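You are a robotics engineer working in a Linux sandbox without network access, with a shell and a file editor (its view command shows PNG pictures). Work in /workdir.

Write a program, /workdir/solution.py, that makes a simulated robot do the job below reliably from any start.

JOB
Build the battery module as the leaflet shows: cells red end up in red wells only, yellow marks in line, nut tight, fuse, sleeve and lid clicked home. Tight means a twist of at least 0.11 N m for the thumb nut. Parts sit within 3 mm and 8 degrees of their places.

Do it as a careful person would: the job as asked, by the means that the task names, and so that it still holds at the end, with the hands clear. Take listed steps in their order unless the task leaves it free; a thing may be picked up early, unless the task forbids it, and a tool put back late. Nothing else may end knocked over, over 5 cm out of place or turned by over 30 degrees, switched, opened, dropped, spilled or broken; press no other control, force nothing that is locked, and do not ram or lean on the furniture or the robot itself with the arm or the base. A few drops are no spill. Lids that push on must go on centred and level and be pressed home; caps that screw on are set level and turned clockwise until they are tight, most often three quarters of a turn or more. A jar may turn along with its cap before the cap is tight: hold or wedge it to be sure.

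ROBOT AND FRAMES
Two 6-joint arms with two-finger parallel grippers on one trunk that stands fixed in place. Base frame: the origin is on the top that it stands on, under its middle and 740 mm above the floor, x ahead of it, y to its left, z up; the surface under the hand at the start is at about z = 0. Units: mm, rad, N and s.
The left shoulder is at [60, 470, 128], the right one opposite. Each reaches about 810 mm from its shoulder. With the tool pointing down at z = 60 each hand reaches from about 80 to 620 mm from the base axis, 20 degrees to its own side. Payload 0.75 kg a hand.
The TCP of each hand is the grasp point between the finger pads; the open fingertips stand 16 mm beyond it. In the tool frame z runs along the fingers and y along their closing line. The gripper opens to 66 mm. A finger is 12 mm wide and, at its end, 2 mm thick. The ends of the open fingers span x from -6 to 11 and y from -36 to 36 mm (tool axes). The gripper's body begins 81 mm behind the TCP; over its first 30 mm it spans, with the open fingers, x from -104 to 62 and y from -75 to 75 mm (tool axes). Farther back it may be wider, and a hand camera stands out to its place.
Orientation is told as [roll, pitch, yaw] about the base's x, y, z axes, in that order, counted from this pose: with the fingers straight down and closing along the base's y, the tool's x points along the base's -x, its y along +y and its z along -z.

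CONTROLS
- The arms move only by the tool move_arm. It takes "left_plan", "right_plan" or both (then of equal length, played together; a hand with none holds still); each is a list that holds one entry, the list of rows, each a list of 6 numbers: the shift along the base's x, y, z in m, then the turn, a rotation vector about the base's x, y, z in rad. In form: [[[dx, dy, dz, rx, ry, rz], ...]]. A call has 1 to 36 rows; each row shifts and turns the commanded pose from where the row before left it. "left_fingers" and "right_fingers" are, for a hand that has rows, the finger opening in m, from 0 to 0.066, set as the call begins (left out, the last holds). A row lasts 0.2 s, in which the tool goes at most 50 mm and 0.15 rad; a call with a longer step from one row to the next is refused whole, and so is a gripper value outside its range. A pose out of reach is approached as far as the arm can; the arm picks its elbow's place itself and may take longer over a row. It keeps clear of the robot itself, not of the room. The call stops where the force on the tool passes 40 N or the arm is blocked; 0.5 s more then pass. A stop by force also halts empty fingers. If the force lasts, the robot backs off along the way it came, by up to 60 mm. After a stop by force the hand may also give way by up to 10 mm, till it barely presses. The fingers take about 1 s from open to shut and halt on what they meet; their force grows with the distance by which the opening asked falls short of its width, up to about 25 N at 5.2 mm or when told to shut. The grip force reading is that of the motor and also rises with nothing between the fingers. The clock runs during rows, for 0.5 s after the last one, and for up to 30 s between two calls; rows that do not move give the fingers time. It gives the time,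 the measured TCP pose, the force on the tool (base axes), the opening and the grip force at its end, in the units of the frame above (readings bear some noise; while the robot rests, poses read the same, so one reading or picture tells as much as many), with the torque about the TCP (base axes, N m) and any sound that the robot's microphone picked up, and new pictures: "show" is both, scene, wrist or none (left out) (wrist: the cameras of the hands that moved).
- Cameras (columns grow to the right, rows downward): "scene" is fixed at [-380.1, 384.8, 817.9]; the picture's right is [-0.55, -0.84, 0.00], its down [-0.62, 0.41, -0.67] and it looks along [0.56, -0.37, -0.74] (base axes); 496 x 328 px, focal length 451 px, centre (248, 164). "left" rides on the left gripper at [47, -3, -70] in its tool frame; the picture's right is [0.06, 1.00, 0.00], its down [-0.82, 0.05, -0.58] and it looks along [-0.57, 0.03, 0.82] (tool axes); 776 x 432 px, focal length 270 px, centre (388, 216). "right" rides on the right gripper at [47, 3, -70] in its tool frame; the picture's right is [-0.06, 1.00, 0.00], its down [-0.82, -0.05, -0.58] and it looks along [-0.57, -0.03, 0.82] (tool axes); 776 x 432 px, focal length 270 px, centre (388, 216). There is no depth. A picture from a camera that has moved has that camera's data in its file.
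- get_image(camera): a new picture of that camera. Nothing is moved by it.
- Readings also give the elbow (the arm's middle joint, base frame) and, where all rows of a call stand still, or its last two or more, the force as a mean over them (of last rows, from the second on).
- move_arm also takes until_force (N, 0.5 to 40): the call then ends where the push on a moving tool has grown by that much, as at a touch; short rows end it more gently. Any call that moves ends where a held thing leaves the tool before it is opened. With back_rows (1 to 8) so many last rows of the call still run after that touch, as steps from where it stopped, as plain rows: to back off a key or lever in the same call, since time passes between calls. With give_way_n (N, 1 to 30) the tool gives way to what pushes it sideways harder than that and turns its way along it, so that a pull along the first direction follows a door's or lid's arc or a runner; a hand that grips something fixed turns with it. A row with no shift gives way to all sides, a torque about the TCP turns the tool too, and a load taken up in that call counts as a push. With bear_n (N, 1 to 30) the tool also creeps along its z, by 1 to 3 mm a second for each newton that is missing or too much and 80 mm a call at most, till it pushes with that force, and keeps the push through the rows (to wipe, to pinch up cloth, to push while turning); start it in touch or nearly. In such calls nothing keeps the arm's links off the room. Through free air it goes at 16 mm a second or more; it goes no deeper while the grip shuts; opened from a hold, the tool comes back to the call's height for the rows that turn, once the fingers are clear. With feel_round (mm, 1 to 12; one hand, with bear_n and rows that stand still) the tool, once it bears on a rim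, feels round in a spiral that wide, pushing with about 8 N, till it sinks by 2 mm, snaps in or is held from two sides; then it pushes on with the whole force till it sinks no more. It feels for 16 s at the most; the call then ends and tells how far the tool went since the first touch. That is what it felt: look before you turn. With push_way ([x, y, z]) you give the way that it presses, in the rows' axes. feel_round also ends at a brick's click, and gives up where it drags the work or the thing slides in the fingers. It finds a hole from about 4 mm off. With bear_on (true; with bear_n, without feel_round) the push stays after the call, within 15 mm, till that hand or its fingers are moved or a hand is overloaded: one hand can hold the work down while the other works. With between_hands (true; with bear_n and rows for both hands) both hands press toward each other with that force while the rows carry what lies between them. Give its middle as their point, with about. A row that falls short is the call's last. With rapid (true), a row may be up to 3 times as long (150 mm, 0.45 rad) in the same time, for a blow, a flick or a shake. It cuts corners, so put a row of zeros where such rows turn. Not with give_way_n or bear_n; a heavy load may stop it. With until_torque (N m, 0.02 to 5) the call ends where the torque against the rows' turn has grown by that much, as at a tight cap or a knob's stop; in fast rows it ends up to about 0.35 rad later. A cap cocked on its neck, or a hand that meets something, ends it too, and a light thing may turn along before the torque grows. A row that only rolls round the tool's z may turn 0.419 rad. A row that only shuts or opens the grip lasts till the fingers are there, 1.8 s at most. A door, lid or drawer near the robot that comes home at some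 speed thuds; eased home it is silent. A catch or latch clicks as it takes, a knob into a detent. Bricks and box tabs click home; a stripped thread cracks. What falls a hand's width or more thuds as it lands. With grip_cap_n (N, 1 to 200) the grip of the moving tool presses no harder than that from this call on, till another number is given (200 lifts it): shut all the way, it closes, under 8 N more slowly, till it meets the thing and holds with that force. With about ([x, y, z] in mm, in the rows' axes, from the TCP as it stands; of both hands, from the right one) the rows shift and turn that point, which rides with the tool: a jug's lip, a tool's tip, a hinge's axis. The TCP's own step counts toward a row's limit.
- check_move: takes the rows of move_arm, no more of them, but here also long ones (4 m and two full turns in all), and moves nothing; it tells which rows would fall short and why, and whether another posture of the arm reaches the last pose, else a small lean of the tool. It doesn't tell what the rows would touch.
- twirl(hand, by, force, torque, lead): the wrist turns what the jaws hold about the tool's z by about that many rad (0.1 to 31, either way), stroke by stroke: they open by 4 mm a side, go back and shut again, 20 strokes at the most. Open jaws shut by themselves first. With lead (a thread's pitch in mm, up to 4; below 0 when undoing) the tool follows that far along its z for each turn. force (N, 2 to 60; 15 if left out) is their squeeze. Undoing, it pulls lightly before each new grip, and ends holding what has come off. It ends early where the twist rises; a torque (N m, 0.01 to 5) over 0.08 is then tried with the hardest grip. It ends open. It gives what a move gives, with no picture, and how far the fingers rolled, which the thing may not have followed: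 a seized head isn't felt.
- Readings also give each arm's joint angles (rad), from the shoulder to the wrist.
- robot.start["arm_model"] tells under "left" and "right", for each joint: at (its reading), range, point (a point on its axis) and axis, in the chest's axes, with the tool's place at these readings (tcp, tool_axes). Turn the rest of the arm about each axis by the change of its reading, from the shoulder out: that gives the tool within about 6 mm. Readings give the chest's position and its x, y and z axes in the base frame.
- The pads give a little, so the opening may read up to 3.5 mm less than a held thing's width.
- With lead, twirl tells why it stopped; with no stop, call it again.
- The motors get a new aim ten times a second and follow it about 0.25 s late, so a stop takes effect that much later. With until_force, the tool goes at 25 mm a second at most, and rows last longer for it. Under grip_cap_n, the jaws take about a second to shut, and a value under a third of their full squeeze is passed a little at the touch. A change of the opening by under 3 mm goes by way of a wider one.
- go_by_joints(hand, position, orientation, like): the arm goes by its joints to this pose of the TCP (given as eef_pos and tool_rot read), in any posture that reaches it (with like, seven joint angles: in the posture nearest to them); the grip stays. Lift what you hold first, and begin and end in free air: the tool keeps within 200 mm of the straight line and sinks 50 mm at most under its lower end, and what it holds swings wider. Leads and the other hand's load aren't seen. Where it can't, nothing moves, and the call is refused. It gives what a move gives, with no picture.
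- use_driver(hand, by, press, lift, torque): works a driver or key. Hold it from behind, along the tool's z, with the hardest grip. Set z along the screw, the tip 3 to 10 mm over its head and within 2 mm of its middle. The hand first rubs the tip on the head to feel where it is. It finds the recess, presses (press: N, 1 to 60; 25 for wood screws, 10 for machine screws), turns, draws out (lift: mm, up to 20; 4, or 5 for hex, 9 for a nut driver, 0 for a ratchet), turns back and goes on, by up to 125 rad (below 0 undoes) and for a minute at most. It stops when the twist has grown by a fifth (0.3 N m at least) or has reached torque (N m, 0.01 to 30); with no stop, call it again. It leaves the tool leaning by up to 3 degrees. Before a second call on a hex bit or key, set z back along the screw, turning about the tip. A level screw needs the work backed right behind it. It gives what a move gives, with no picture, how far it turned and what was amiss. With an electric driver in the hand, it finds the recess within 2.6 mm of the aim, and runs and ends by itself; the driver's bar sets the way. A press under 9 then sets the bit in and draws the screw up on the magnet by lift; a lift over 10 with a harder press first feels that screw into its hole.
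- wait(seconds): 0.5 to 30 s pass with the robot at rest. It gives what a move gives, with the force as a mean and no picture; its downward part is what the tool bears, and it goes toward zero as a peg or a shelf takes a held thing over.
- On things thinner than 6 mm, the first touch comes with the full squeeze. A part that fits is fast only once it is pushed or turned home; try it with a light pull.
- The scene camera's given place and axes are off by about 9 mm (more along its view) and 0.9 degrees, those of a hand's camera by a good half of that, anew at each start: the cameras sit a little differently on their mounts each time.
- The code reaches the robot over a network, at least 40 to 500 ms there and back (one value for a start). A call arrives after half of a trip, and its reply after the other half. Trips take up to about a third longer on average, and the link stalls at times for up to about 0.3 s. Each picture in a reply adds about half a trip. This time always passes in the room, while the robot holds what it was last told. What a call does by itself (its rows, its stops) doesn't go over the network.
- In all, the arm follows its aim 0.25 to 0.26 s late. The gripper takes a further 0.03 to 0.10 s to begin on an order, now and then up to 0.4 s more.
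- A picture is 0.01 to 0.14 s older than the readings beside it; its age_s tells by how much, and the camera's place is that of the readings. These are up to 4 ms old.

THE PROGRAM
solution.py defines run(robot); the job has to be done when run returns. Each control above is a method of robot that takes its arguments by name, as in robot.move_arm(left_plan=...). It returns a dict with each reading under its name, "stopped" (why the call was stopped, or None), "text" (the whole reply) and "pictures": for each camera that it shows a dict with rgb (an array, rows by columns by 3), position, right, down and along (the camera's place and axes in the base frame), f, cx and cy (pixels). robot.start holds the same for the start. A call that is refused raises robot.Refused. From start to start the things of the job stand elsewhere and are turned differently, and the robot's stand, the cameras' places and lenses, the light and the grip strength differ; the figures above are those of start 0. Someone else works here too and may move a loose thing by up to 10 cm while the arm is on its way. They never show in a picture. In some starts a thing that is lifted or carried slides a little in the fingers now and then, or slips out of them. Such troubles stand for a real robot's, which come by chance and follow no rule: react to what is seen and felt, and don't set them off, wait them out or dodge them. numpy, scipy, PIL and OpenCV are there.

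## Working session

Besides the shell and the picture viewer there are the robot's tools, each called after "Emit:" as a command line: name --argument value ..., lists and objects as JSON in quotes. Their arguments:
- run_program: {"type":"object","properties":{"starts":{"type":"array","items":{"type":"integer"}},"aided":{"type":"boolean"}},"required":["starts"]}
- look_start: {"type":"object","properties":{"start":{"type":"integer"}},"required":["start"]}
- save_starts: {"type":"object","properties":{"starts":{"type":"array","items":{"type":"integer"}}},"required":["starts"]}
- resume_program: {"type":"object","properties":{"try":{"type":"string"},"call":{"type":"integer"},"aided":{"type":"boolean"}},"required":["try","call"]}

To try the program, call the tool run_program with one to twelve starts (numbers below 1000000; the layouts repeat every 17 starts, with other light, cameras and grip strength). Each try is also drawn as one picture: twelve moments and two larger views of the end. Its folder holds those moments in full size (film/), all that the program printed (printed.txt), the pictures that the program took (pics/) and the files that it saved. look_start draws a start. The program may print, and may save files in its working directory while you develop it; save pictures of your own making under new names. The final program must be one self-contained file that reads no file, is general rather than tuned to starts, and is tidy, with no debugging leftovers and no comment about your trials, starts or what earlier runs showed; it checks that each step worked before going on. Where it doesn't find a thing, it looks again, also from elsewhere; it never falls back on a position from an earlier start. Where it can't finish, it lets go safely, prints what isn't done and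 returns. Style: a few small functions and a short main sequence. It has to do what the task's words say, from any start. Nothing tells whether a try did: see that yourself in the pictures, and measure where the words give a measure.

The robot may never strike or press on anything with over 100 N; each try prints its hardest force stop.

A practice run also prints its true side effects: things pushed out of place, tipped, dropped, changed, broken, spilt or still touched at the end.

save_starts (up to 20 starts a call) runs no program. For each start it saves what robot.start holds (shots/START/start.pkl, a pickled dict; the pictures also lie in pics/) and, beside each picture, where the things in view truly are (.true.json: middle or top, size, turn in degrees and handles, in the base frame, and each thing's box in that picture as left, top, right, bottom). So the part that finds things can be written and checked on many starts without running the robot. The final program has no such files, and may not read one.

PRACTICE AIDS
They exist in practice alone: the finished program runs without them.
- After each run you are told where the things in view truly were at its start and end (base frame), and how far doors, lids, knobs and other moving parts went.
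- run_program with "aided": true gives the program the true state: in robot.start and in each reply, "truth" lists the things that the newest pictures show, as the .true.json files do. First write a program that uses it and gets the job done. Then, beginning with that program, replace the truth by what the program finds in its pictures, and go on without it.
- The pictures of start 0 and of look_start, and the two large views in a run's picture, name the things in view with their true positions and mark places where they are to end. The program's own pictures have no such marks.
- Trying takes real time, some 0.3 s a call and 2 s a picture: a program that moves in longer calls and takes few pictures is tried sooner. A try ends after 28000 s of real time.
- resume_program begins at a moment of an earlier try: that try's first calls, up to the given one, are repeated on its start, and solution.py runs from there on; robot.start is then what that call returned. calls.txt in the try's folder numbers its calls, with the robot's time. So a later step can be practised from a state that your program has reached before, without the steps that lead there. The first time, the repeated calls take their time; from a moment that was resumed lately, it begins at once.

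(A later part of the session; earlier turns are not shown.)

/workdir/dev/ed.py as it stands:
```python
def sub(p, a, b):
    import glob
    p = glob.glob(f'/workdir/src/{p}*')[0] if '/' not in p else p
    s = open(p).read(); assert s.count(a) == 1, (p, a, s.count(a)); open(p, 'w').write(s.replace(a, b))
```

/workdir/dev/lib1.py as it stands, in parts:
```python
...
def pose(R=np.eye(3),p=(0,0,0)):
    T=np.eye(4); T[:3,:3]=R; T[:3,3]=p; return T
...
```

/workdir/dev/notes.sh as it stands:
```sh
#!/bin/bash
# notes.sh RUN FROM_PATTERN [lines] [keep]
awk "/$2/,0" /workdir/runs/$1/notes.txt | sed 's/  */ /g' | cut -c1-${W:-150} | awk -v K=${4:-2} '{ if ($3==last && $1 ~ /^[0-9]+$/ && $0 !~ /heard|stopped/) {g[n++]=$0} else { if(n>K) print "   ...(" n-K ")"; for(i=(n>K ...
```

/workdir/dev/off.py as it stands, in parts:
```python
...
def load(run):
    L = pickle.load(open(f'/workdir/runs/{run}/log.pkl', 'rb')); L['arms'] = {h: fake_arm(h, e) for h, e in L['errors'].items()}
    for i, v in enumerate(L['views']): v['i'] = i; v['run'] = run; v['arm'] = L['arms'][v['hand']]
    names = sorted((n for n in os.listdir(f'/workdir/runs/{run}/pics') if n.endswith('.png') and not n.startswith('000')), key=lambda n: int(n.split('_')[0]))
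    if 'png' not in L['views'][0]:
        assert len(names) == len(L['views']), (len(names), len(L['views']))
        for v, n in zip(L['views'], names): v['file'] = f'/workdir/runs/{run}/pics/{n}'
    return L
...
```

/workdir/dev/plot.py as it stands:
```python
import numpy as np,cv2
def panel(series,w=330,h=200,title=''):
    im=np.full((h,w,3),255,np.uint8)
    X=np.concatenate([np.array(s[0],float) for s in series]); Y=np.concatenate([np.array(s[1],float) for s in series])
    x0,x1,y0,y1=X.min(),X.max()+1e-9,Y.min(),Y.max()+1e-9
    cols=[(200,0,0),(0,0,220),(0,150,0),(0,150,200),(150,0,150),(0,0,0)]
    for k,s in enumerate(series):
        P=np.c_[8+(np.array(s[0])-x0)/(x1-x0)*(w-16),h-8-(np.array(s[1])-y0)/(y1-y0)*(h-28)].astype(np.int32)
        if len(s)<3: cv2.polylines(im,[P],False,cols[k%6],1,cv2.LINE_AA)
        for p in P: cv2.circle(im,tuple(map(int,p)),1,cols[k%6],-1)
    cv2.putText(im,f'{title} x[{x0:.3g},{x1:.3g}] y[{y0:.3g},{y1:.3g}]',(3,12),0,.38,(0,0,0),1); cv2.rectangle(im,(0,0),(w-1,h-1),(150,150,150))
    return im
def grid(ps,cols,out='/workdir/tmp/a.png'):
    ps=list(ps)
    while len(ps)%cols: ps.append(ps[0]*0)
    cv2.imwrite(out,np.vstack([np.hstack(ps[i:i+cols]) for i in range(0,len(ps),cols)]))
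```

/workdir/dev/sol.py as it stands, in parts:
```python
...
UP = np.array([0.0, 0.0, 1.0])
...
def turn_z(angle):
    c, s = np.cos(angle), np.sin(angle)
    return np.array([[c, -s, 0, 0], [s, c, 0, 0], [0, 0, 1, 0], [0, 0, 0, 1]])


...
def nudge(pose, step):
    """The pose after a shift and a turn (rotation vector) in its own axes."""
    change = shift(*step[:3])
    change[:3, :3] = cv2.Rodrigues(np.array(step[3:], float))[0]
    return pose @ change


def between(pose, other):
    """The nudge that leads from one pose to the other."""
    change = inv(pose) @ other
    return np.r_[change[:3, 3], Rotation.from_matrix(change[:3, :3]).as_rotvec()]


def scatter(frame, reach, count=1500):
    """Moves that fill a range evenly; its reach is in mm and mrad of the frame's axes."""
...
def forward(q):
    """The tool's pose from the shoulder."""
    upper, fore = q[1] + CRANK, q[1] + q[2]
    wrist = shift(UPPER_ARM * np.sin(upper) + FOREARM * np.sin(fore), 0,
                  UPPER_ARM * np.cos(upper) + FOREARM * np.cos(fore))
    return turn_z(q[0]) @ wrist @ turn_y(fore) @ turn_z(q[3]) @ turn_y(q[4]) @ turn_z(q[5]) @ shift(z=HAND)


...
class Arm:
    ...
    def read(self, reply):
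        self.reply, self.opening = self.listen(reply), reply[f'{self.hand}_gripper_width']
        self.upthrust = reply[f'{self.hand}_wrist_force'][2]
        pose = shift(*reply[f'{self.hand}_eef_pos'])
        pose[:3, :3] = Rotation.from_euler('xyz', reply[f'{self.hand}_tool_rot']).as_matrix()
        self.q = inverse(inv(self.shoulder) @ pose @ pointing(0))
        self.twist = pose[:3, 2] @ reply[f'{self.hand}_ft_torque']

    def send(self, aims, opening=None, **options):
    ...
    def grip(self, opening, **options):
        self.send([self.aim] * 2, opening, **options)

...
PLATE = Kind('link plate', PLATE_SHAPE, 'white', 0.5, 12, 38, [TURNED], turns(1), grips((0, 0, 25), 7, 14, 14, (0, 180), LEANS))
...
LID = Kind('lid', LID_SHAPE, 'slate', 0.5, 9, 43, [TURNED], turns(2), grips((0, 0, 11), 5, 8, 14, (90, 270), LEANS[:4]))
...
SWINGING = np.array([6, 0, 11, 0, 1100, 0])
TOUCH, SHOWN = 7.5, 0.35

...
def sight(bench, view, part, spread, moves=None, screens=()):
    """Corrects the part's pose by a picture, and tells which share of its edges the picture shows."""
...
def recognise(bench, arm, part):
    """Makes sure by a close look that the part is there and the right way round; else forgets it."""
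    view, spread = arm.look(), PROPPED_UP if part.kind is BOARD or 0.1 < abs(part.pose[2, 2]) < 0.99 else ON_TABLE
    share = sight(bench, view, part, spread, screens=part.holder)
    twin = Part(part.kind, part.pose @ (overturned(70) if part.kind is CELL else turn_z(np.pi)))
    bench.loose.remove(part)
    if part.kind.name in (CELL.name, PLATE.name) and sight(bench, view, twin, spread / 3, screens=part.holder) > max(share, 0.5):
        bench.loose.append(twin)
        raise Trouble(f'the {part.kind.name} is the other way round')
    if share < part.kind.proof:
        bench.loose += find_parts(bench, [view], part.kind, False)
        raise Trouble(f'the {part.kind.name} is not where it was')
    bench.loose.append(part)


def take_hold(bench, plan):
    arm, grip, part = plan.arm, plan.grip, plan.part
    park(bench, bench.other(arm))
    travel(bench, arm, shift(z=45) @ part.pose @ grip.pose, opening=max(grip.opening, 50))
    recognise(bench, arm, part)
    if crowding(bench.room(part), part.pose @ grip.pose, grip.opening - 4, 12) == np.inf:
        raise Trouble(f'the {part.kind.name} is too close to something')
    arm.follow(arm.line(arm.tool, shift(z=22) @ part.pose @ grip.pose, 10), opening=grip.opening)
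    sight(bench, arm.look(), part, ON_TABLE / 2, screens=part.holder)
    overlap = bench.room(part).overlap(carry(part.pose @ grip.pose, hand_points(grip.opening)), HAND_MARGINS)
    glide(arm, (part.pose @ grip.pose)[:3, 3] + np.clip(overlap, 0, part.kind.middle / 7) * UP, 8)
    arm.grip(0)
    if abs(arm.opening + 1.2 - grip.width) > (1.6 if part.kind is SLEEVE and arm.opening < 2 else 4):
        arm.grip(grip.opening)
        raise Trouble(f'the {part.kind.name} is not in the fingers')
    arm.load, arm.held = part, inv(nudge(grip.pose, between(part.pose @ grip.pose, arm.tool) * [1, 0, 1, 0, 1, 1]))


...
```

```bash
cd /workdir/dev; cat show2.py; python3 show2.py 330 027_start35:145:LID 027_start35:147:LID 027_start35:150:LID 027_start35:151:LID 027_start35:154:LID 027_start35:156:LID; grep -n "slate\|'bar'" ../src/20_solids.py; cat ../src/60_finding.py
```

```text
"""show2.py size run:view:NAME ... : logged fits with judged edge points, with the other parts as screens"""
from off import *
KINDS={k.name:k for k in vars(sol).values() if isinstance(k,Kind)}
P=[]
for a in sys.argv[2:]:
    r,i,name=a.split(':'); v=load(r)['views'][int(i)]; view=view_of(v,True)
    if name=='-': P.append(crop(view,(388,216),388,int(sys.argv[1]),text=i)); continue
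    X=[f for f in v['fits'] if f[0]==name][-1][2]; k=getattr(sol,name)
    parts=[Part(KINDS[n],p) for n,p in v['parts']]; me=min((p for p in parts if p.kind is k),key=lambda p:norm(p.pose[:3,3]-X[:3,3]))
    P.append(judged(view,k.shape,X,solids_near([p for p in parts if p is not me],X[:3,3]),text=i,size=int(sys.argv[1])))
grid(P,min(4,len(P)))
11:              slate=((9, 11, 16), (54, 62, 75)), bar=((60, 69, 86), (90, 101, 125)),


# ---------------------------------------------------------------- finding things

LANDMARK = JIG_SHAPE + FOOT_SHAPE
UNCALIBRATED = np.array([20, 20, 20, 100, 100, 100])
FOOT_SCATTER = np.array([16, 16, 0, 0, 0, 170])
SURE, LIKELY = 0.5, 0.2
MAP_SPOTS = MAP_CORNER + MAP_STEP * np.moveaxis(np.indices(MAP_SIZE), 0, -1)
WITHIN_REACH = np.float32(np.hypot(MAP_SPOTS[..., 0] - 60, np.abs(MAP_SPOTS[..., 1]) - 470) < 680)


def overhead(view, image, height):
    """An image of the view as it lies on the map, if all that it shows is at that height."""
    plane = [[0, MAP_STEP, MAP_CORNER[0]], [MAP_STEP, 0, MAP_CORNER[1]], [0, 0, height], [0, 0, 1]]
    lens = np.c_[view.focal * np.eye(3, 2), [*view.centre, 1]]
    return cv2.warpPerspective(image, lens @ inv(view.camera)[:3] @ plane, MAP_SIZE[::-1].tolist(),
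                               flags=cv2.WARP_INVERSE_MAP | cv2.INTER_LINEAR)


def blobs(views, paint, heights, radius, count, where=WITHIN_REACH):
    """The points where the views agree best on a round patch of the paint at each of the heights, after their scores."""
    votes = np.min([sum(overhead(view, view.showing(paint), height) for view in views)
                    / (sum(overhead(view, view.steepness, height) for view in views) + 0.7) for height in heights], 0)
    votes, patches = cv2.GaussianBlur(votes, (0, 0), 1.2), 0
    for angle in around(16):
        inner, outer = (np.roll(votes, np.rint(size * turn_z(angle)[:2, 0] / MAP_STEP).astype(int), (0, 1))
                        for size in (radius - 7, radius + 6))
        patches += np.sqrt(np.maximum(inner - outer, 0)) * where / 16
    for _ in range(count):
        _, best, _, cell = cv2.minMaxLoc(patches)
        if best > 0.15:
            yield best, np.r_[MAP_CORNER + MAP_STEP * np.array(cell[::-1]), sum(heights) / len(heights)]
        cv2.circle(patches, cell, int(1.7 * radius / MAP_STEP), 0, -1)


def best_views(views, kind, point, others):
    """The views that show a part at the point best."""
    corners = point + np.array(list(itertools.product((-0.7, 0.7), repeat=3))) * [kind.radius, kind.radius, kind.middle]

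    def worth(view):
        open_way = view.frames(view.project(corners)) & (cast(others + view.fingers, view.eye, corners - view.eye)[0] > 0.97)
        shown = sample(view.steepness + view.showing(kind.paint), view.project(point)[None, None])[0, 0]
        return (0.1 + open_way.mean()) ** 2 * shown / norm(point - view.eye)

    return sorted(views, key=worth, reverse=True)[:3]


def find_foot(views):
    """The best sighting of the foot in the views of an arm whose errors are not yet known."""
    for yaw in np.radians([0, 20, -20, 40, -40]):
        fits = []
        for view in views:
            for _, point in blobs([view], 'red', [45], 35, 2):
                guess = shift(*point[:2]) @ turn_z(yaw)
                fits.append(seek_shape(view, LANDMARK, guess, UNCALIBRATED, scatter(guess, FOOT_SCATTER)))
        best = max(fits, key=lambda fit: fit.share * fit.count, default=None)
        if best and best.share > 0.5:
            return shift(*best.pose[:2, 3]) @ turn_z(heading(best.pose[:, 0]))
    return None


def leeway(kind, pose, spread):
    """A spread along the base's axes as one along the part's own; a round part is not turned."""
    own = (spread.reshape(2, 3) @ np.abs(pose[:3, :3])).ravel()
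    return own if len(kind.turns) < 4 else np.r_[own[:5], 1]


def likeliest(views, shape, pose, point, others):
    """The pose near the given one in which the shape's edges match the views best, after its score."""
    for reach, blur in (([16, 16, 7, 0, 0, 270], 2.6), ([5, 5, 4, 0, 0, 130], 1.5)):
        moves = scatter(shift(*point), np.array(reach), 400)
        scores = sum(view.scores(placed(shape, pose), moves, others, blur) for view in views)
        pose = moves[scores.argmax()] @ pose
    return scores.max(), pose


def find_at(views, kind, point, postures, others):
    """The best fit of a part whose middle is near the point; it tries the postures till one fits well."""
    views, fits = best_views(views, kind, point, others), []
    for rests, tilt in postures:
        poses = [shift(*(point - carry(rest, kind.middle * UP))) @ rest for rest in rests]
        scene = others + Part(kind, poses[0]).holder
        guesses = sorted((likeliest(views, kind.shape, pose, point, scene) for pose in poses), key=lambda guess: -guess[0])
        spread = np.array([6, 6, 6, tilt, tilt, 200])
        fits += [fit_shape(views, kind.shape, guess, leeway(kind, guess, spread), scene, (4, 3, 2, 2))
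                 for _, guess in guesses[:3]]
        if max(fit.share for fit in fits) > kind.proof + 0.22:
            break
    return max(fits, key=lambda fit: fit.share)


def find_parts(bench, views, kind, anyhow):
    """The missing parts of a kind; anyhow: also those that are aslant or on top of things."""
    span, count, known, finds = max(kind.middle - 19, 0), bench.missing(kind), bench.built + bench.loose, []
    upright = {kind.middle + 4 - span, kind.middle + 4 + span}
    searches = [(upright, kind.postures, 3), ([kind.radius], kind.postures[1:], 6), (upright, kind.postures[:1], 24)]
    searches += [([height], kind.postures + [ASLANT], 4) for height in range(20, 150, 20) if anyhow]
    seeds = ((score, point, postures) for heights, postures, more in searches if postures
             for score, point in blobs(views, kind.paint, heights, kind.radius, count + more, bench.table))
    for score, point, postures in seeds:
        sure = [part for worth, part in finds if worth > SURE]
        if len(sure) >= count:
            break
        if not any(part.covers(point) for part in known + sure):
            fit = find_at(views, kind, point, postures, solids_near(known + sure, point))
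            letdowns = sum(norm(pose[:2, 3] - point[:2]) < 20 + kind.radius for pose in bench.failed)
            finds.append((fit.share - kind.proof + score / 2 - 0.05 * letdowns, Part(kind, fit.pose)))
    parts = []
    for worth, part in sorted(finds, key=lambda find: -find[0]):
        if worth > LIKELY and not any(other.covers(part.middle) for other in known + parts):
            parts.append(part)
    return parts[:count]


def turn_to_label(views, sleeve):
    """Turns the sleeve's pose to where the views show its label, lighter than the wall above, or cannot rule it out."""
    angles = around(120) - np.pi
    outward = -np.c_[np.cos(angles), np.sin(angles), 0 * angles]
    points, votes = carry(sleeve.pose, 43 * outward + np.outer([60, 75, 90, 114], UP)[:, None]), 0
    for view in views:
        pixels, rays = view.project(points), points - view.eye
        facing = -(rays * (outward @ sleeve.pose[:3, :3].T)).sum(2) / norm(rays, axis=2)
        clear = view.frames(pixels) & (cast(view.fingers, view.eye, np.vstack(rays))[0].reshape(4, -1) > 1)
        light = np.log(view.colours(pixels)[..., 0] + 20)
        votes += (np.maximum(facing - 0.2, 0) * clear.all(0) * np.clip(4 * (light - light[3] - 0.45), -1, 1))[:3].sum(0)
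    best = max(range(120), key=lambda turn: np.roll(votes, 13 - turn)[:27].sum() - 0.5 * abs(angles[turn]))
    sleeve.pose = sleeve.pose @ turn_z(angles[best])


def hidden_heights(views):
    """For each place, up to which height no view has seen bare table through it."""
    heights, hidden = np.zeros(MAP_SIZE, np.float32), True
    tables = [cv2.erode(np.uint8((norm((view.tints() - MEAN_TINTS[0]) * [1, 1, 0.4], axis=2) < 0.1) & (view.steepness > 0)), None)
              for view in views]
    for level in range(0, 260, 20):
        hidden &= sum(overhead(view, table, level) for view, table in zip(views, tables)) == 0
        heights[hidden] = level + 20
    return heights


def chart(views):
    """The heights of the robot and of the tall things at the back, the places where parts may be, and the bare places."""
    hidden, fixed, ahead = hidden_heights(views), own_body(), MAP_SPOTS[..., 0]
    bare = cv2.morphologyEx(np.uint8(hidden == 0), cv2.MORPH_OPEN, disc(20))
    table = cv2.fillConvexPoly(0 * bare, cv2.convexHull(cv2.findNonZero(bare)), 1)
    tall = cv2.morphologyEx(np.uint8(hidden > 150), cv2.MORPH_CLOSE, disc(8)) & cv2.erode(table, disc(16)) & (ahead > 400)
    count, labels, boxes, _ = cv2.connectedComponentsWithStats(cv2.morphologyEx(tall, cv2.MORPH_OPEN, disc(24)))
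    for label in range(1, count):
        if ahead[labels == label].max() > 620:
            leans_back = boxes[label, cv2.CC_STAT_WIDTH] * MAP_STEP > 330
            depth = MAP_STEP * np.cumsum(np.cumsum(labels == label, 0) > 0, 0)
            fixed = np.maximum(fixed, np.float32(np.minimum(depth * (2.2 if leans_back else 200), 320)))
    return fixed, WITHIN_REACH * table * (fixed < 13), bare
```

View /workdir/tmp/a.png

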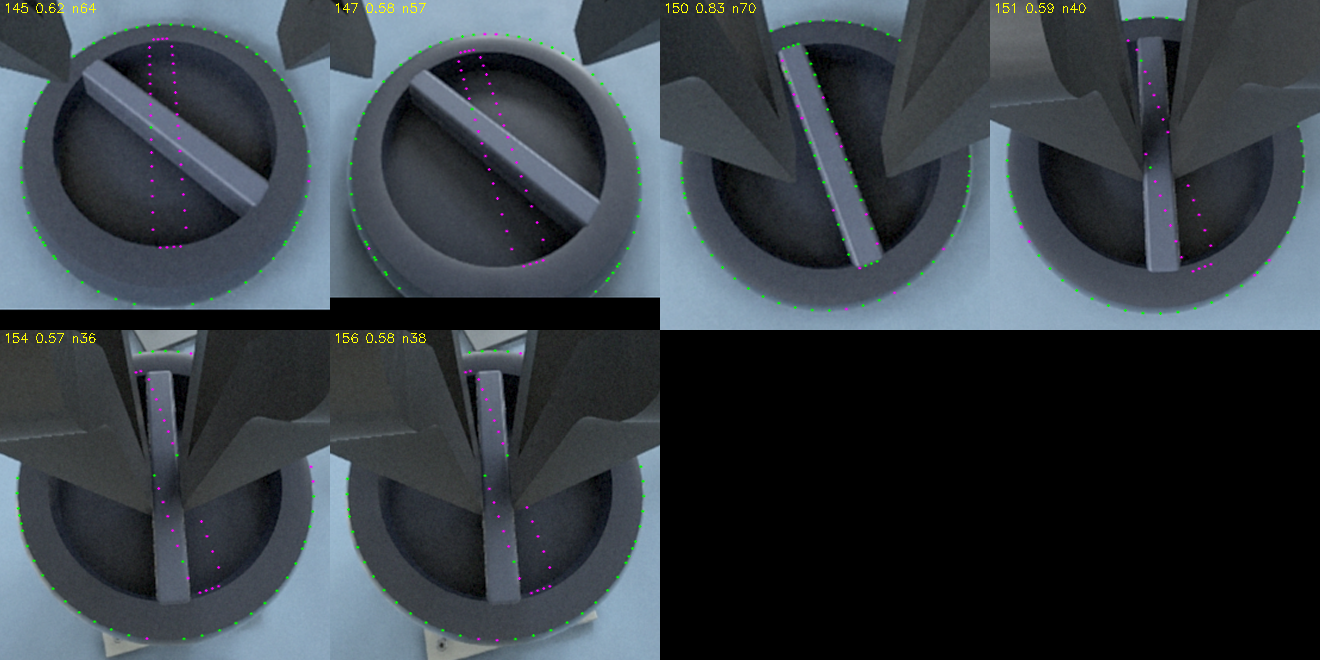

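```bash
cd /workdir/dev; W=150 ./notes.sh 027_start38 '== step 13' 75 1
```

```text
== step 13 sleeve 628
PLAN 628 1.6 0s right sleeve build [ 402. -145. 131. 0. -16. 158.] [252. 12. 157. 0. -15. 75.]
 629 r travel [ 404.2 -146.2 174.2 0. -15.6 157.8] F [11.9 9.8 1.7] w 50.0 
 v125 fit SLEEVE 0.81 n105 [ 414.9 -104.4 1.1 0.4 -0.3 83.2] d [ 0.7 0.1 1. -4.6 -3.8 5.7]
 631 r take_hold [ 404.6 -145.1 155.3 -0.4 -15. 158.2] F [11. 7.5 3.6] w 18.9 
 v126 fit SLEEVE 0.94 n114 [ 414.9 -104.6 1. 0.3 -0.3 83.1] d [-0.2 -0. -0. -0.3 -0.3 -1.5]
 633 r glide [ 403.1 -146. 145.2 -0.1 -15.1 158.1] F [10.6 8.5 2. ] w 18.9 
   ...(2)
 636 r glide [ 401.1 -145.2 130.8 -0.5 -15. 158.4] F [8.3 6.2 2.1] w 18.9 
 637 r grip [ 400.7 -145.1 130.8 -0.5 -15. 158.5] F [7.3 4.6 1.8] w 2.7 
 638 r lift [ 400.4 -145.4 156.9 0.2 -15.5 159. ] F [-5.1 -3.1 -5.2] w 2.7 
 640 r travel [253.5 10.6 294.4 -0.2 -14.3 76.4] F [ 7.7 19.5 10.1] w 2.7 
   ...(1)
 642 l travel [175.2 155. 191.6 0.3 -45.9 -52.6] F [ 0.5 -0.9 -4.5] w 65.9 
 v128 fit SLEEVE 0.96 n126 [289.2 1. 164.7 -0.9 1. -3.3] d [ -4.9 0.3 0.1 -10.5 19.1 -75. ]
 v128 fit SLEEVE 0.96 n126 [288.6 1.5 164.5 -0.7 1.3 -3.4] d [-0.6 0.5 -0.2 4. 5.1 -0.6]
 v128 fit JIG 0.75 n124 [291.3 3.4 -0.2 -0. 0.1 0.4] d [-0.6 -0.5 -0.2 -0.8 1.8 2.3]
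 v128 fit PLATE 0.58 n99 [289.9 4.5 85.1 -0.1 0.2 1. ] d [-1. -0.1 -0. -0.2 0.1 -8.1]
 644 r line_up [249.8 9.2 287.9 -0.9 -14.9 81.5] F [2.1 7.7 1.9] w 2.7 
 v129 fit SLEEVE 0.94 n118 [288.6 3.9 158.2 -0.3 0.7 1.8] d [ 1.3 -0.6 -0.1 -0.7 2.2 2.5]
 v129 fit SLEEVE 0.94 n117 [288.8 3.6 158.3 -0.3 0.6 1.9] d [ 0.3 -0.3 0.1 -1.6 -1.7 0.9]
 v129 fit JIG 0.76 n126 [291.5 3.2 -0.1 -0. 0.2 0.3] d [-0.4 -0.7 -0.1 -0.7 2.7 0.4]
 v129 fit PLATE 0.58 n100 [290.1 4.1 85.3 -0.1 0.2 0.5] d [-0.1 -0.2 -0. -0. -0. -7.9]
 646 r glide [250.7 9.3 281. -1. -14.7 81.6] F [ 5.9 18.6 8.5] w 2.7 
 v130 fit SLEEVE 0.97 n117 [289.6 4.3 151.5 -0.4 0.5 2. ] d [-0.4 1. 0.1 2.3 -0.6 1.3]
 v130 fit SLEEVE 0.97 n116 [289.5 4.4 151.5 -0.3 0.5 2. ] d [-0.1 0.1 -0. 1.2 0.5 -0.1]
 v130 fit JIG 0.72 n120 [291.5 3.3 -0.1 -0. 0.1 0.3] d [-0.4 -0.6 -0.1 -0.1 1.4 1.1]
 v130 fit PLATE 0.59 n100 [290.2 4.2 85.2 -0. 0.1 0.5] d [ 0.3 0.1 0. -0. 0. -0.1]
 level 125.2 offset [0 0] miss [-0.6 0.3] False
 648 r insert [249.9 5.5 301.1 -1.4 -15.5 81.9] F [ -6.9 -14.2 -12. ] w 2.7 
 649 r line_up [252. 6.3 296.4 -1.3 -14.9 80.6] F [ -3.9 -10.3 -6.4] w 2.7 
 v131 fit SLEEVE 0.95 n114 [291.2 1.1 166.9 -0.1 0.2 0.9] d [-0.3 -0.1 -0.2 1.2 0.4 -0.5]
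 v131 fit SLEEVE 0.95 n114 [291.1 1.2 166.9 -0.1 0.2 0.9] d [-0.1 0.1 -0. 0.5 0.4 -0.1]
 v131 fit JIG 0.71 n120 [291.2 3.4 -0.1 0. 0.1 0.3] d [-0.7 -0.5 -0.1 0.1 1.5 0.5]
 v131 fit PLATE 0.59 n103 [289.8 4.4 85.3 -0. 0.2 0.3] d [-0.3 0.2 -0. -0.2 0.2 -3.5]
 651 r glide [252.5 8. 289.2 -1.3 -14.7 80.5] F [ 5.5 12.1 7.2] w 2.7 
 652 r glide [251.4 10.6 276.3 -1.1 -14.1 80.4] F [ 7.7 18.3 7.7] w 2.7 
 v132 fit SLEEVE 0.95 n119 [290.1 3.3 146.9 -0.8 0.6 0.7] d [ 0.3 -0.3 0.2 -0.1 2. 0.1]
 v132 fit SLEEVE 0.96 n120 [290.1 3.2 146.9 -0.8 0.6 0.7] d [ 0. -0.1 0. -0.3 -0. 0.1]
 v132 fit JIG 0.73 n121 [291.5 3.2 -0.3 -0. 0.1 0.4] d [-0.4 -0.7 -0.3 -0. 1.7 2.2]
 v132 fit PLATE 0.51 n89 [290.1 4.2 85.1 -0. 0.2 0.3] d [ 0.1 -0. 0. -0. 0. -0.4]
 level 120.8 offset [0 0] miss [ 0.2 -1. ] False
 654 r insert [249.6 7.6 298.3 -1.3 -14.8 80.6] F [ -6.3 -18. -10.9] w 2.7 
 655 r line_up [250.8 9.9 292.7 -1.3 -15. 80.5] F [4. 9.1 6.8] w 2.7 
 v133 fit SLEEVE 0.92 n115 [289.8 5.1 163. 0. 0.2 0.7] d [-0.4 0.6 -0.4 0.2 -1.3 -0.2]
 v133 fit SLEEVE 0.92 n114 [289.8 5.3 163. 0.2 0.3 0.8] d [-0.1 0.2 -0.1 2.4 1. 0.7]
 v133 fit JIG 0.69 n115 [291.3 3.4 -0.2 -0. 0.1 0.3] d [-0.6 -0.5 -0.2 -0.1 2.2 1. ]
 v133 fit PLATE 0.56 n100 [289.8 4.4 85.2 -0.1 0.2 0. ] d [-0.2 -0. -0. -0. 0. -4.1]
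 657 r glide [251.5 11.2 277.5 -1.1 -13.9 80.4] F [ 7. 18. 8.3] w 2.7 
 v134 fit SLEEVE 0.95 n121 [289.7 3.5 147.6 -1. 0.6 0.8] d [ 0. -0.6 -0. -0.7 -0.6 1.5]
 v134 fit SLEEVE 0.95 n121 [289.7 3.4 147.6 -1. 0.6 0.8] d [ 0. -0.1 0. -1. -0.1 -0.2]
 v134 fit JIG 0.69 n116 [291.2 3.4 -0.2 0. 0.1 0.3] d [-0.7 -0.5 -0.2 0.3 2.1 1.2]
 v134 fit PLATE 0.57 n99 [289.7 4.3 85.1 -0. 0.2 0.1] d [-0. -0. -0. -0. 0. 0.8]
 level 121.5 offset [1. 0.] miss [-0.8 -0.9] False
 659 r insert [249.9 7.9 296.3 -1.3 -14.5 80.6] F [ -6.9 -15.7 -10.4] w 2.7 
 660 r line_up [250.9 9. 288.7 -1.4 -14.7 81.1] F [ 6.7 18.9 9.5] w 2.7 
 v135 fit SLEEVE 0.96 n121 [290.1 3.1 159.5 -0.6 0.2 1.2] d [ 0.1 -0.1 0.5 -4.8 -0.1 -4.4]
 v135 fit SLEEVE 0.95 n120 [290.2 3. 159.6 -0.6 0.2 1.2] d [ 0. -0.1 0. -0.4 0. -0.3]
 v135 fit JIG 0.71 n117 [291.4 3.2 -0.2 -0. 0.1 0.3] d [-0.5 -0.7 -0.2 -0.3 1.4 1. ]
 v135 fit PLATE 0.55 n97 [290. 4.2 85.2 -0.1 0.2 0.5] d [ 0.2 -0. -0. -0.1 0.1 7.8]
 v136 fit SLEEVE 0.94 n119 [290.3 3.1 159.6 -0.6 0.2 1.2] d [ 0.1 0.1 -0. 1. -1. 0.7]
 v136 fit SLEEVE 0.94 n119 [290.3 3.1 159.6 -0.6 0.2 1.3] d [ 0.1 -0.1 0. 0.1 -0.1 0.6]
 v136 fit JIG 0.71 n117 [291.4 3.2 -0.2 -0. 0.1 0.3] d [-0.5 -0.7 -0.2 -0.3 1.6 1.7]
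 v136 fit PLATE 0.53 n92 [290. 4.2 85.1 -0.1 0.2 0.6] d [ 0. 0. -0. -0. 0. 0.7]
 level 133.5 offset [-0.9 0.9] miss [ 1.5 -2. ] False
 663 r insert [249.6 4.7 310.1 -1.6 -15.3 81.3] F [ -7.5 -16.3 -12.4] w 2.7 
 664 r line_up [250.9 8.2 304.6 -1.3 -14.8 80.8] F [ -6.8 -16.1 -11.9] w 2.7 
 v137 fit SLEEVE 0.95 n114 [290.1 3.1 175.2 -0.2 0.1 0.8] d [-0.1 0.8 -0.3 3.8 -1.1 -1.8]
 v137 fit SLEEVE 0.94 n113 [290. 3.3 175.1 -0.1 0.2 0.8] d [-0.1 0.2 -0. 1.8 0.8 0.4]
 v137 fit JIG 0.74 n123 [291.4 3.3 -0.2 -0. 0.1 0.4] d [-0.5 -0.6 -0.2 -0.4 1.7 2.3]
 v137 fit PLATE 0.55 n97 [290.1 4.2 85.1 -0.1 0.2 0.3] d [ 0.1 -0.1 -0. -0. 0. -6.3]
 666 r glide [250.5 7.5 296.9 -1.2 -14.2 80.6] F [ 7.1 19.4 9.7] w 2.7 
 v138 fit SLEEVE 0.97 n120 [289.2 1. 167.3 -0.7 0.5 0.8] d [ 0.1 -0.3 0.1 -1.1 1.8 2.4]
 v138 fit SLEEVE 0.97 n120 [289.3 0.9 167.4 -0.7 0.5 0.8] d [ 0. -0.1 0. -0.6 0. 0. ]
 v138 fit JIG 0.76 n128 [291.3 3.4 -0. -0. 0.1 0.3] d [-0.6 -0.5 -0. -0.2 1.9 1.1]
```

```bash
cd /workdir/dev; sed -n 1,40p off.py | cut -c1-200; cat > u1.py <<'E'
from off import *
import glob
np.set_printoptions(precision=1,suppress=True,linewidth=170)
allr=[]
for d in sorted(glob.glob('/workdir/runs/02[67]_start*')):
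    try: L=pickle.load(open(d+'/log.pkl','rb'))
    except Exception: continue
    rows=[]
    for call,h,c,aim,q,slack,F,M,st in L['moves']:
        if c not in ('travel','take_hold','line_up','lift','put_down'): continue
        T=forward(q); p=T[:3,3]; F=np.array(F); M=np.array(M)*1000
        ax=turn_z(q[0])[:3,1]
        r=np.cross(p,UP)@ax
        u=(np.cross(p,F)+M)@ax/r
        u0=(np.cross(p,F))@ax/r
        rows.append((F[2],u,u0,abs(r),p[2],-(np.cross(p,F)+M)@ax/1000))
    rows=np.array(rows); allr.append(rows)
    print(d[-11:],len(rows),'Fz',np.percentile(rows[:,0],[90,99,100]),'u',np.percentile(rows[:,1],[90,99,100]),'u0',np.percentile(rows[:,2],[90,99,100]),'tau',np.round(np.percentile(rows[:,5],[0,90,100]),2))
A=np.vstack(allr)
for lo in range(100,700,50):
    m=(A[:,3]>=lo)&(A[:,3]<lo+50)
    if m.sum(): print(lo,m.sum(),np.percentile(A[m,0],[90,100]),np.percentile(A[m,1],[90,100]),np.percentile(A[m,5],[90,100]))
E
python3 u1.py
```

```text
"""offline helpers: load logged views with the current src"""
import sys, os, pickle, time
os.system('cd /workdir; cat src/*.py > dev/sol.py'); sys.path.insert(0, '/workdir/dev')
from sol import *; import sol
from plot import grid, panel
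np.set_printoptions(suppress=True, precision=1, linewidth=170)
View.image = property(lambda v: v.rgb * v.gains)
def fake_arm(hand, errors):
    a = Arm.__new__(Arm); a.hand = hand; a.side = 1 if hand == 'left' else -1; a.shoulder = shift(60, 470 * a.side, 128); a.sightings = []
    a.given_mount = turn_z(-0.06 * a.side) @ shift(47.2, 0, -70) @ turn_y(np.radians(-35)) @ turn_z(np.pi / 2)
    n = len(Arm.ERROR_SPREAD); a.assume(np.r_[errors, np.zeros(n)][:n]); return a
def load(run):
    L = pickle.load(open(f'/workdir/runs/{run}/log.pkl', 'rb')); L['arms'] = {h: fake_arm(h, e) for h, e in L['errors'].items()}
    for i, v in enumerate(L['views']): v['i'] = i; v['run'] = run; v['arm'] = L['arms'][v['hand']]
    names = sorted((n for n in os.listdir(f'/workdir/runs/{run}/pics') if n.endswith('.png') and not n.startswith('000')), key=lambda n: int(n.split('_')[0]))
    if 'png' not in L['views'][0]:
        assert len(names) == len(L['views']), (len(names), len(L['views']))
        for v, n in zip(L['views'], names): v['file'] = f'/workdir/runs/{run}/pics/{n}'
    return L
def view_of(v, then=False):
    a = fake_arm(v['hand'], v['errors']) if then else v['arm']; a.q, a.opening = v['q'], v['opening']
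    if 'mount' in v: a.given_mount = v['mount']; a.assume(a.errors)
    return View(a, dict(rgb=cv2.imdecode(v['png'], 1) if 'png' in v else cv2.imread(v['file'])[..., ::-1].copy(), f=v.get('f', 270.4), cx=388, cy=216))
def crop(view, c, h, size=380, marks=(), text='', gamma=.7):
    k = size / 2 / h; M = np.array([[-k, 0, (h + c[0]) * k], [0, -k, (h + c[1]) * k]])
    o = np.ascontiguousarray(cv2.warpAffine(np.clip(255 * (view.image / 255) ** gamma, 0, 255).astype(np.uint8), M, (size, size), flags=cv2.INTER_CUBIC)[..., ::-1])
    for u, col in zip(marks, [(0, 255, 0), (255, 0, 255), (255, 255, 0), (0, 255, 255)] * 9):
        for p in u @ M[:, :2].T + M[:, 2]: cv2.circle(o, (int(p[0] * 8), int(p[1] * 8)), 6, col, -1, cv2.LINE_AA, 3)
    cv2.putText(o, str(text), (3, 12), 0, .42, (0, 255, 255)); return o
def overlay(view, items, size=380, text='', pad=12):
    S = [placed(m, X) for m, X in items]
    U = [view.project(view.outline(s, view.fingers + sum([o for o in S if o is not s], []))[0]) for s in S]
    A = np.clip(view.project(edges_of(S[0], view.eye)[0]), 0, [776, 432])
    return crop(view, (A.min(0) + A.max(0)) / 2, (A.max(0) - A.min(0)).max() / 2 + pad, size, U, text)

def bundle(make, par, obs, free, rounds=3, spread=(3, 3, 1.5, 20, 20, 100), reaches=(4, 2), least=.3):
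    """obs: dicts with V, X (guess); adds fit"""
    for rd in range(rounds):
        H = np.eye(len(free)) * .3; g = np.zeros(len(free)); model = make(par); alt = [make({**par, k: par[k] + .001}) for k in free]
        for o in obs:
026_start27 92 Fz [4.9 6.5 6.8] u [4.2 4.8 4.9] u0 [4.6 5.  5.1] tau [-3.   1.7  2.3]
026_start30 85 Fz [3.9 5.1 7.3] u [3.4 4.2 4.3] u0 [3.7 4.6 4.6] tau [-2.4  1.3  1.8]
026_start42 85 Fz [4.6 5.5 6.8] u [3.8 4.7 4.8] u0 [4.1 5.  5.1] tau [-3.3  1.7  2.1]
026_start43 77 Fz [ 4.5  6.9 12.6] u [3.7 4.3 4.5] u0 [4.  4.6 4.8] tau [-2.8  1.3  1.9]
026_start50 106 Fz [4.5 6.8 7.9] u [3.8 4.6 4.7] u0 [4.1 4.9 5. ] tau [-3.1  1.6  2.3]
027_start23 121 Fz [4.3 9.1 9.7] u [3.5 4.5 4.7] u0 [3.8 4.8 5. ] tau [-3.4  1.3  2. ]
027_start29 89 Fz [4.7 6.1 6.5] u [3.7 4.5 4.7] u0 [4.1 4.8 5.1] tau [-2.6  1.6  1.9]
027_start31 89 Fz [4.3 4.9 5.2] u [3.7 4.2 4.5] u0 [3.9 4.7 4.9] tau [-3.1  1.6  2.2]
027_start32 98 Fz [4.3 5.  6.3] u [3.7 4.4 4.7] u0 [4.2 4.8 4.9] tau [-3.5  1.7  2.4]
027_start34 95 Fz [4.2 5.1 6. ] u [3.7 4.3 4.3] u0 [4.  4.7 4.9] tau [-2.5  1.3  2.2]
027_start35 116 Fz [4.1 5.  5.4] u [3.9 4.4 4.6] u0 [4.1 4.6 5.1] tau [-3.3  1.6  2.1]
027_start36 108 Fz [4.2 4.9 5. ] u [3.9 4.5 4.7] u0 [4.2 4.9 5.7] tau [-3.6  1.6  2.6]
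027_start37 93 Fz [3.9 7.  8.1] u [3.4 4.1 4.5] u0 [3.9 4.4 4.8] tau [-2.9  1.2  2.1]
027_start38 108 Fz [ 4.4  9.6 10.1] u [3.6 4.5 4.6] u0 [4.  4.9 5. ] tau [-3.3  1.6  1.9]
027_start39 95 Fz [3.8 4.3 4.5] u [3.3 3.8 4.2] u0 [3.7 4.3 4.5] tau [-3.2  1.4  2.1]
027_start41 103 Fz [4.6 5.4 6.2] u [3.9 4.9 5.3] u0 [4.5 5.2 5.7] tau [-3.3  1.6  2.5]
027_start45 91 Fz [3.9 5.2 6.4] u [3.7 4.1 4.6] u0 [4.  4.5 4.9] tau [-2.8  1.5  1.8]
100 18 [4.  4.5] [3.6 4.7] [0.5 0.7]
150 37 [4.  4.2] [3.6 4. ] [0.7 0.8]
200 155 [5.  6.1] [3.2 4.5] [0.7 1. ]
250 83 [4.2 4.7] [4.1 4.6] [1.1 1.3]
300 210 [4.3 5.4] [4.1 5.3] [1.3 1.8]
350 226 [ 4.1 12.6] [4.  4.7] [1.5 1.9]
400 225 [4.1 7.9] [3.8 4.9] [1.6 2.1]
450 276 [3.9 8.1] [3.3 4.9] [1.6 2.3]
500 297 [ 4.2 10.1] [3.2 4.8] [1.7 2.5]
550 97 [4.6 5.2] [3.7 4.5] [2.1 2.6]
600 27 [3.3 6.3] [2.5 3.4] [1.5 2.1]
```

```bash
cd /workdir/dev; cat ed.py; python3 - <<'E'
from ed import sub
sub('40', """        self.upthrust = reply[f'{self.hand}_wrist_force'][2]
""", "")
sub('40', """        self.twist = pose[:3, 2] @ reply[f'{self.hand}_ft_torque']
""", """        force, torque = np.array(reply[f'{self.hand}_wrist_force']), np.array(reply[f'{self.hand}_ft_torque'])
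        self.twist = pose[:3, 2] @ torque
        # reckoned from the shoulder's torque alone, the upward force is spared the other joints' friction
        lever, axis = (pose - self.shoulder)[:3, 3], turn_z(self.q[0])[:3, 1]
        self.upthrust = (np.cross(lever, force) + 1000 * torque) @ axis / (np.cross(lever, UP) @ axis)
""")
sub('80', """    arm.load, arm.held = part, inv(nudge(grip.pose, between(part.pose @ grip.pose, arm.tool) * [1, 0, 1, 0, 1, 1]))
""", """    unsquared = [1, 0, 1, 0, 1, part.kind is PLATE]
    arm.load, arm.held = part, inv(nudge(grip.pose, between(part.pose @ grip.pose, arm.tool) * unsquared))
""")
sub('80', """    share = sight(bench, view, part, spread, screens=part.holder)
    twin =""", """    share = sight(bench, view, part, spread, screens=part.holder)
    if part.kind is LID:
        share = sight(bench, view, part, spread, scatter(part.pose, ANY_TURN, 90))
    twin =""")
sub('80', """TOUCH, SHOWN =""", """ANY_TURN = np.array([0, 0, 0, 0, 0, 1600])
TOUCH, SHOWN =""")
E
awk '/== step 13/,/== step 14/' ../runs/027_start39/notes.txt | sed 's/  */ /g' | cut -c1-130 | grep -v "fit JIG" | awk '{k=$1 $2 $3; if (k!=last) print; last=k}' | sed -n '1,48p'
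```

```text
def sub(p, a, b):
    import glob
    p = glob.glob(f'/workdir/src/{p}*')[0] if '/' not in p else p
    s = open(p).read(); assert s.count(a) == 1, (p, a, s.count(a)); open(p, 'w').write(s.replace(a, b))
== step 13 sleeve 572
PLAN 572 0.3 0s right sleeve build [ 352. -289. 132. 0. 0. 52.] [ 208. -129. 157. 0. 0. 60.]
 573 r travel [ 352.7 -291. 175.5 -0.1 0.4 51.7] F [1.7 1.7 2.1] w 50.4 
 v117 fit SLEEVE 0.94 n187 [ 384.6 -315.5 0.4 0.3 -0. -6.3] d [-0.1 -0.4 -0.8 5.7 -1.4 33. ]
 575 r take_hold [ 351.5 -292.3 152.5 0.1 -0.2 53.5] F [1. 0.8 4. ] w 18.5 
 v118 fit SLEEVE 0.92 n175 [ 384.8 -315.6 0.4 0.3 -0. -6.5] d [ 0.3 -0.1 -0. 0.5 -0.6 -2.7]
 577 r glide [ 351.4 -291.1 144.6 0.1 -0.2 53.5] F [ 1.1 -1.5 2.1] w 18.5 
 578 r glide [ 351. -291.2 136.1 0.1 -0.1 53.6] F [0.6 2.2 3.1] w 18.5 
 579 r glide [ 351.4 -291.4 132.7 0.1 -0.1 53.6] F [0.3 1.5 3.9] w 18.5 
 580 r glide [ 350.8 -292.2 130.4 0.1 -0.1 53.6] F [0.3 1.3 3. ] w 18.5 
 581 r grip [ 350.7 -292.4 130.3 0.2 -0.1 53.6] F [-1.6 0.2 2.5] w 2.3 
 582 r lift [ 351.6 -291.5 155.5 0.9 1.6 53.4] F [ 0.7 0.2 -6.5] w 2.3 
 584 r travel [ 205.8 -128.7 295.2 0.1 0.6 60.6] F [-4.4 -8.2 -7.5] w 2.3 
 585 l travel [141.5 40.9 183.6 0.1 -45.7 -62.4] F [-0.8 7.4 -3. ] w 65.9 
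 v120 fit SLEEVE 0.84 n117 [ 237.2 -149.7 165.9 -0. 0.3 -6.6] d [ -4.6 -0.8 0.6 3.8 1.5 -123.1]
 v120 fit PLATE 0.53 n91 [ 242.1 -149.6 84.7 -0.1 0.1 -0.4] d [ 0.1 -2. 0. 0. 0.2 -8.7]
 587 r line_up [ 209. -132.3 290.3 -0.5 0.6 66.9] F [3.7 8.6 4.3] w 2.3 
 v121 fit SLEEVE 0.95 n117 [ 242.9 -149.2 160.6 0. 0.2 -0.3] d [-0. 0.4 -0.5 4.7 3.8 3.8]
 v121 fit PLATE 0.51 n88 [ 242.1 -149.5 84.7 -0.1 0.1 -0.9] d [ 0.2 -0.1 0. -0. -0. -5.1]
 589 r glide [ 207.5 -133. 283.5 -0.5 0.8 67. ] F [5.7 9.1 3.4] w 2.3 
 590 r glide [ 207.4 -133.4 277.1 -0.5 0.8 67. ] F [ 3.5 10.2 3.5] w 2.3 
 591 r glide [ 208.2 -132.3 271.3 -0.5 0.8 67. ] F [3.3 8.9 3.5] w 2.3 
 592 r glide [ 208.2 -133. 264.2 -0.5 0.9 67.1] F [3.7 9.4 3.5] w 2.3 
 593 r glide [ 208.2 -133.3 258.5 -0.5 0.8 67. ] F [ 2.6 10.3 3.2] w 2.3 
 v122 fit SLEEVE 0.88 n100 [ 242.8 -151.2 128.3 0. 0.6 0.7] d [ 0.9 -0.9 -0.4 1.5 4.3 15.3]
 v122 fit PLATE 0.49 n78 [ 242.3 -149.7 84.8 -0.1 0.1 -0.9] d [-0. -0. 0. -0. -0. -0.2]
 595 r glide [ 207.9 -131.7 256.5 -0.5 0.5 67.2] F [3.4 5.5 3.4] w 2.3 
 596 r glide [ 207.4 -131.6 253.9 -0.5 0.5 67.2] F [4. 9.5 4.4] w 2.3 
 597 r glide [ 207. -131.2 253.6 -0.5 0.3 67.3] F [3.4 7.8 6.2] w 2.3 
 598 r glide [ 206.9 -131.4 253.6 -0.5 -0.1 67.3] F [1.5 7. 7.8] w 2.3 
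 level 97.8 offset [0 0] miss [-0.5 -0.1] False
 599 r insert [ 206.8 -134.2 261. -0.6 0.5 67.3] F [-3.3 -6.6 -6.1] w 2.3 
 600 r line_up [ 206.3 -130.1 267.3 -0.6 0.9 65.7] F [-2. -8.1 -7. ] w 2.3 
 v123 fit SLEEVE 0.86 n99 [ 241.1 -150.1 137.8 -0.3 0.1 -1.1] d [ 0.2 -0.2 0.4 0.2 -4.4 -7.2]
 v123 fit PLATE 0.47 n79 [ 242.3 -149.7 84.9 -0.1 0.1 -0.7] d [ 0. 0.2 -0. -0.2 -0. 3.1]
 602 r glide [ 207.6 -129.4 264.3 -0.6 0.7 65.6] F [0.4 4.6 3.2] w 2.3 
 603 r glide [ 207.4 -130.1 259.3 -0.8 1.1 65.6] F [0.9 3.5 0.9] w 2.3 
 604 r glide [ 207.4 -129.8 258.7 -0.8 1. 65.6] F [3.7 5.3 2.7] w 2.3 
 v124 fit SLEEVE 0.88 n99 [ 242.2 -149.9 129.1 -0.4 0.3 -0.9] d [-0.2 0.3 -0.2 0.5 5.4 5.4]
 v124 fit PLATE 0.51 n81 [ 242.3 -149.8 84.8 -0.1 0.1 -0.6] d [-0. -0. -0. -0. 0. 0.1]
 606 r glide [ 207.5 -129.8 256.3 -0.8 1.1 65.7] F [1.1 4.4 2. ] w 2.3 
 607 r glide [ 207.7 -129.6 254.4 -0.8 1. 65.7] F [4.2 8.6 5.5] w 2.3 
 608 r glide [ 207.6 -129.7 254.1 -0.8 0.8 65.7] F [3.3 8.1 6.6] w 2.3 
 609 r glide [ 207.4 -130.1 253.8 -0.7 0.4 65.7] F [2.6 7. 8.1] w 2.3 
 level 98.4 offset [0 0] miss [-0.1 -0.2] False
 610 r insert [ 206.4 -133.2 260.7 -0.8 1.1 65.6] F [-3.4 -6.4 -6.9] w 2.3 
 611 r line_up [ 206.6 -131. 266.3 -0.9 0.9 65.9] F [-3. -8.2 -7.1] w 2.3 
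 v125 fit SLEEVE 0.86 n101 [ 242.3 -150.9 136.9 -0.3 -0.2 -0.9] d [ 0.5 -0.2 0.1 0.9 -7.4 -6.4]
```

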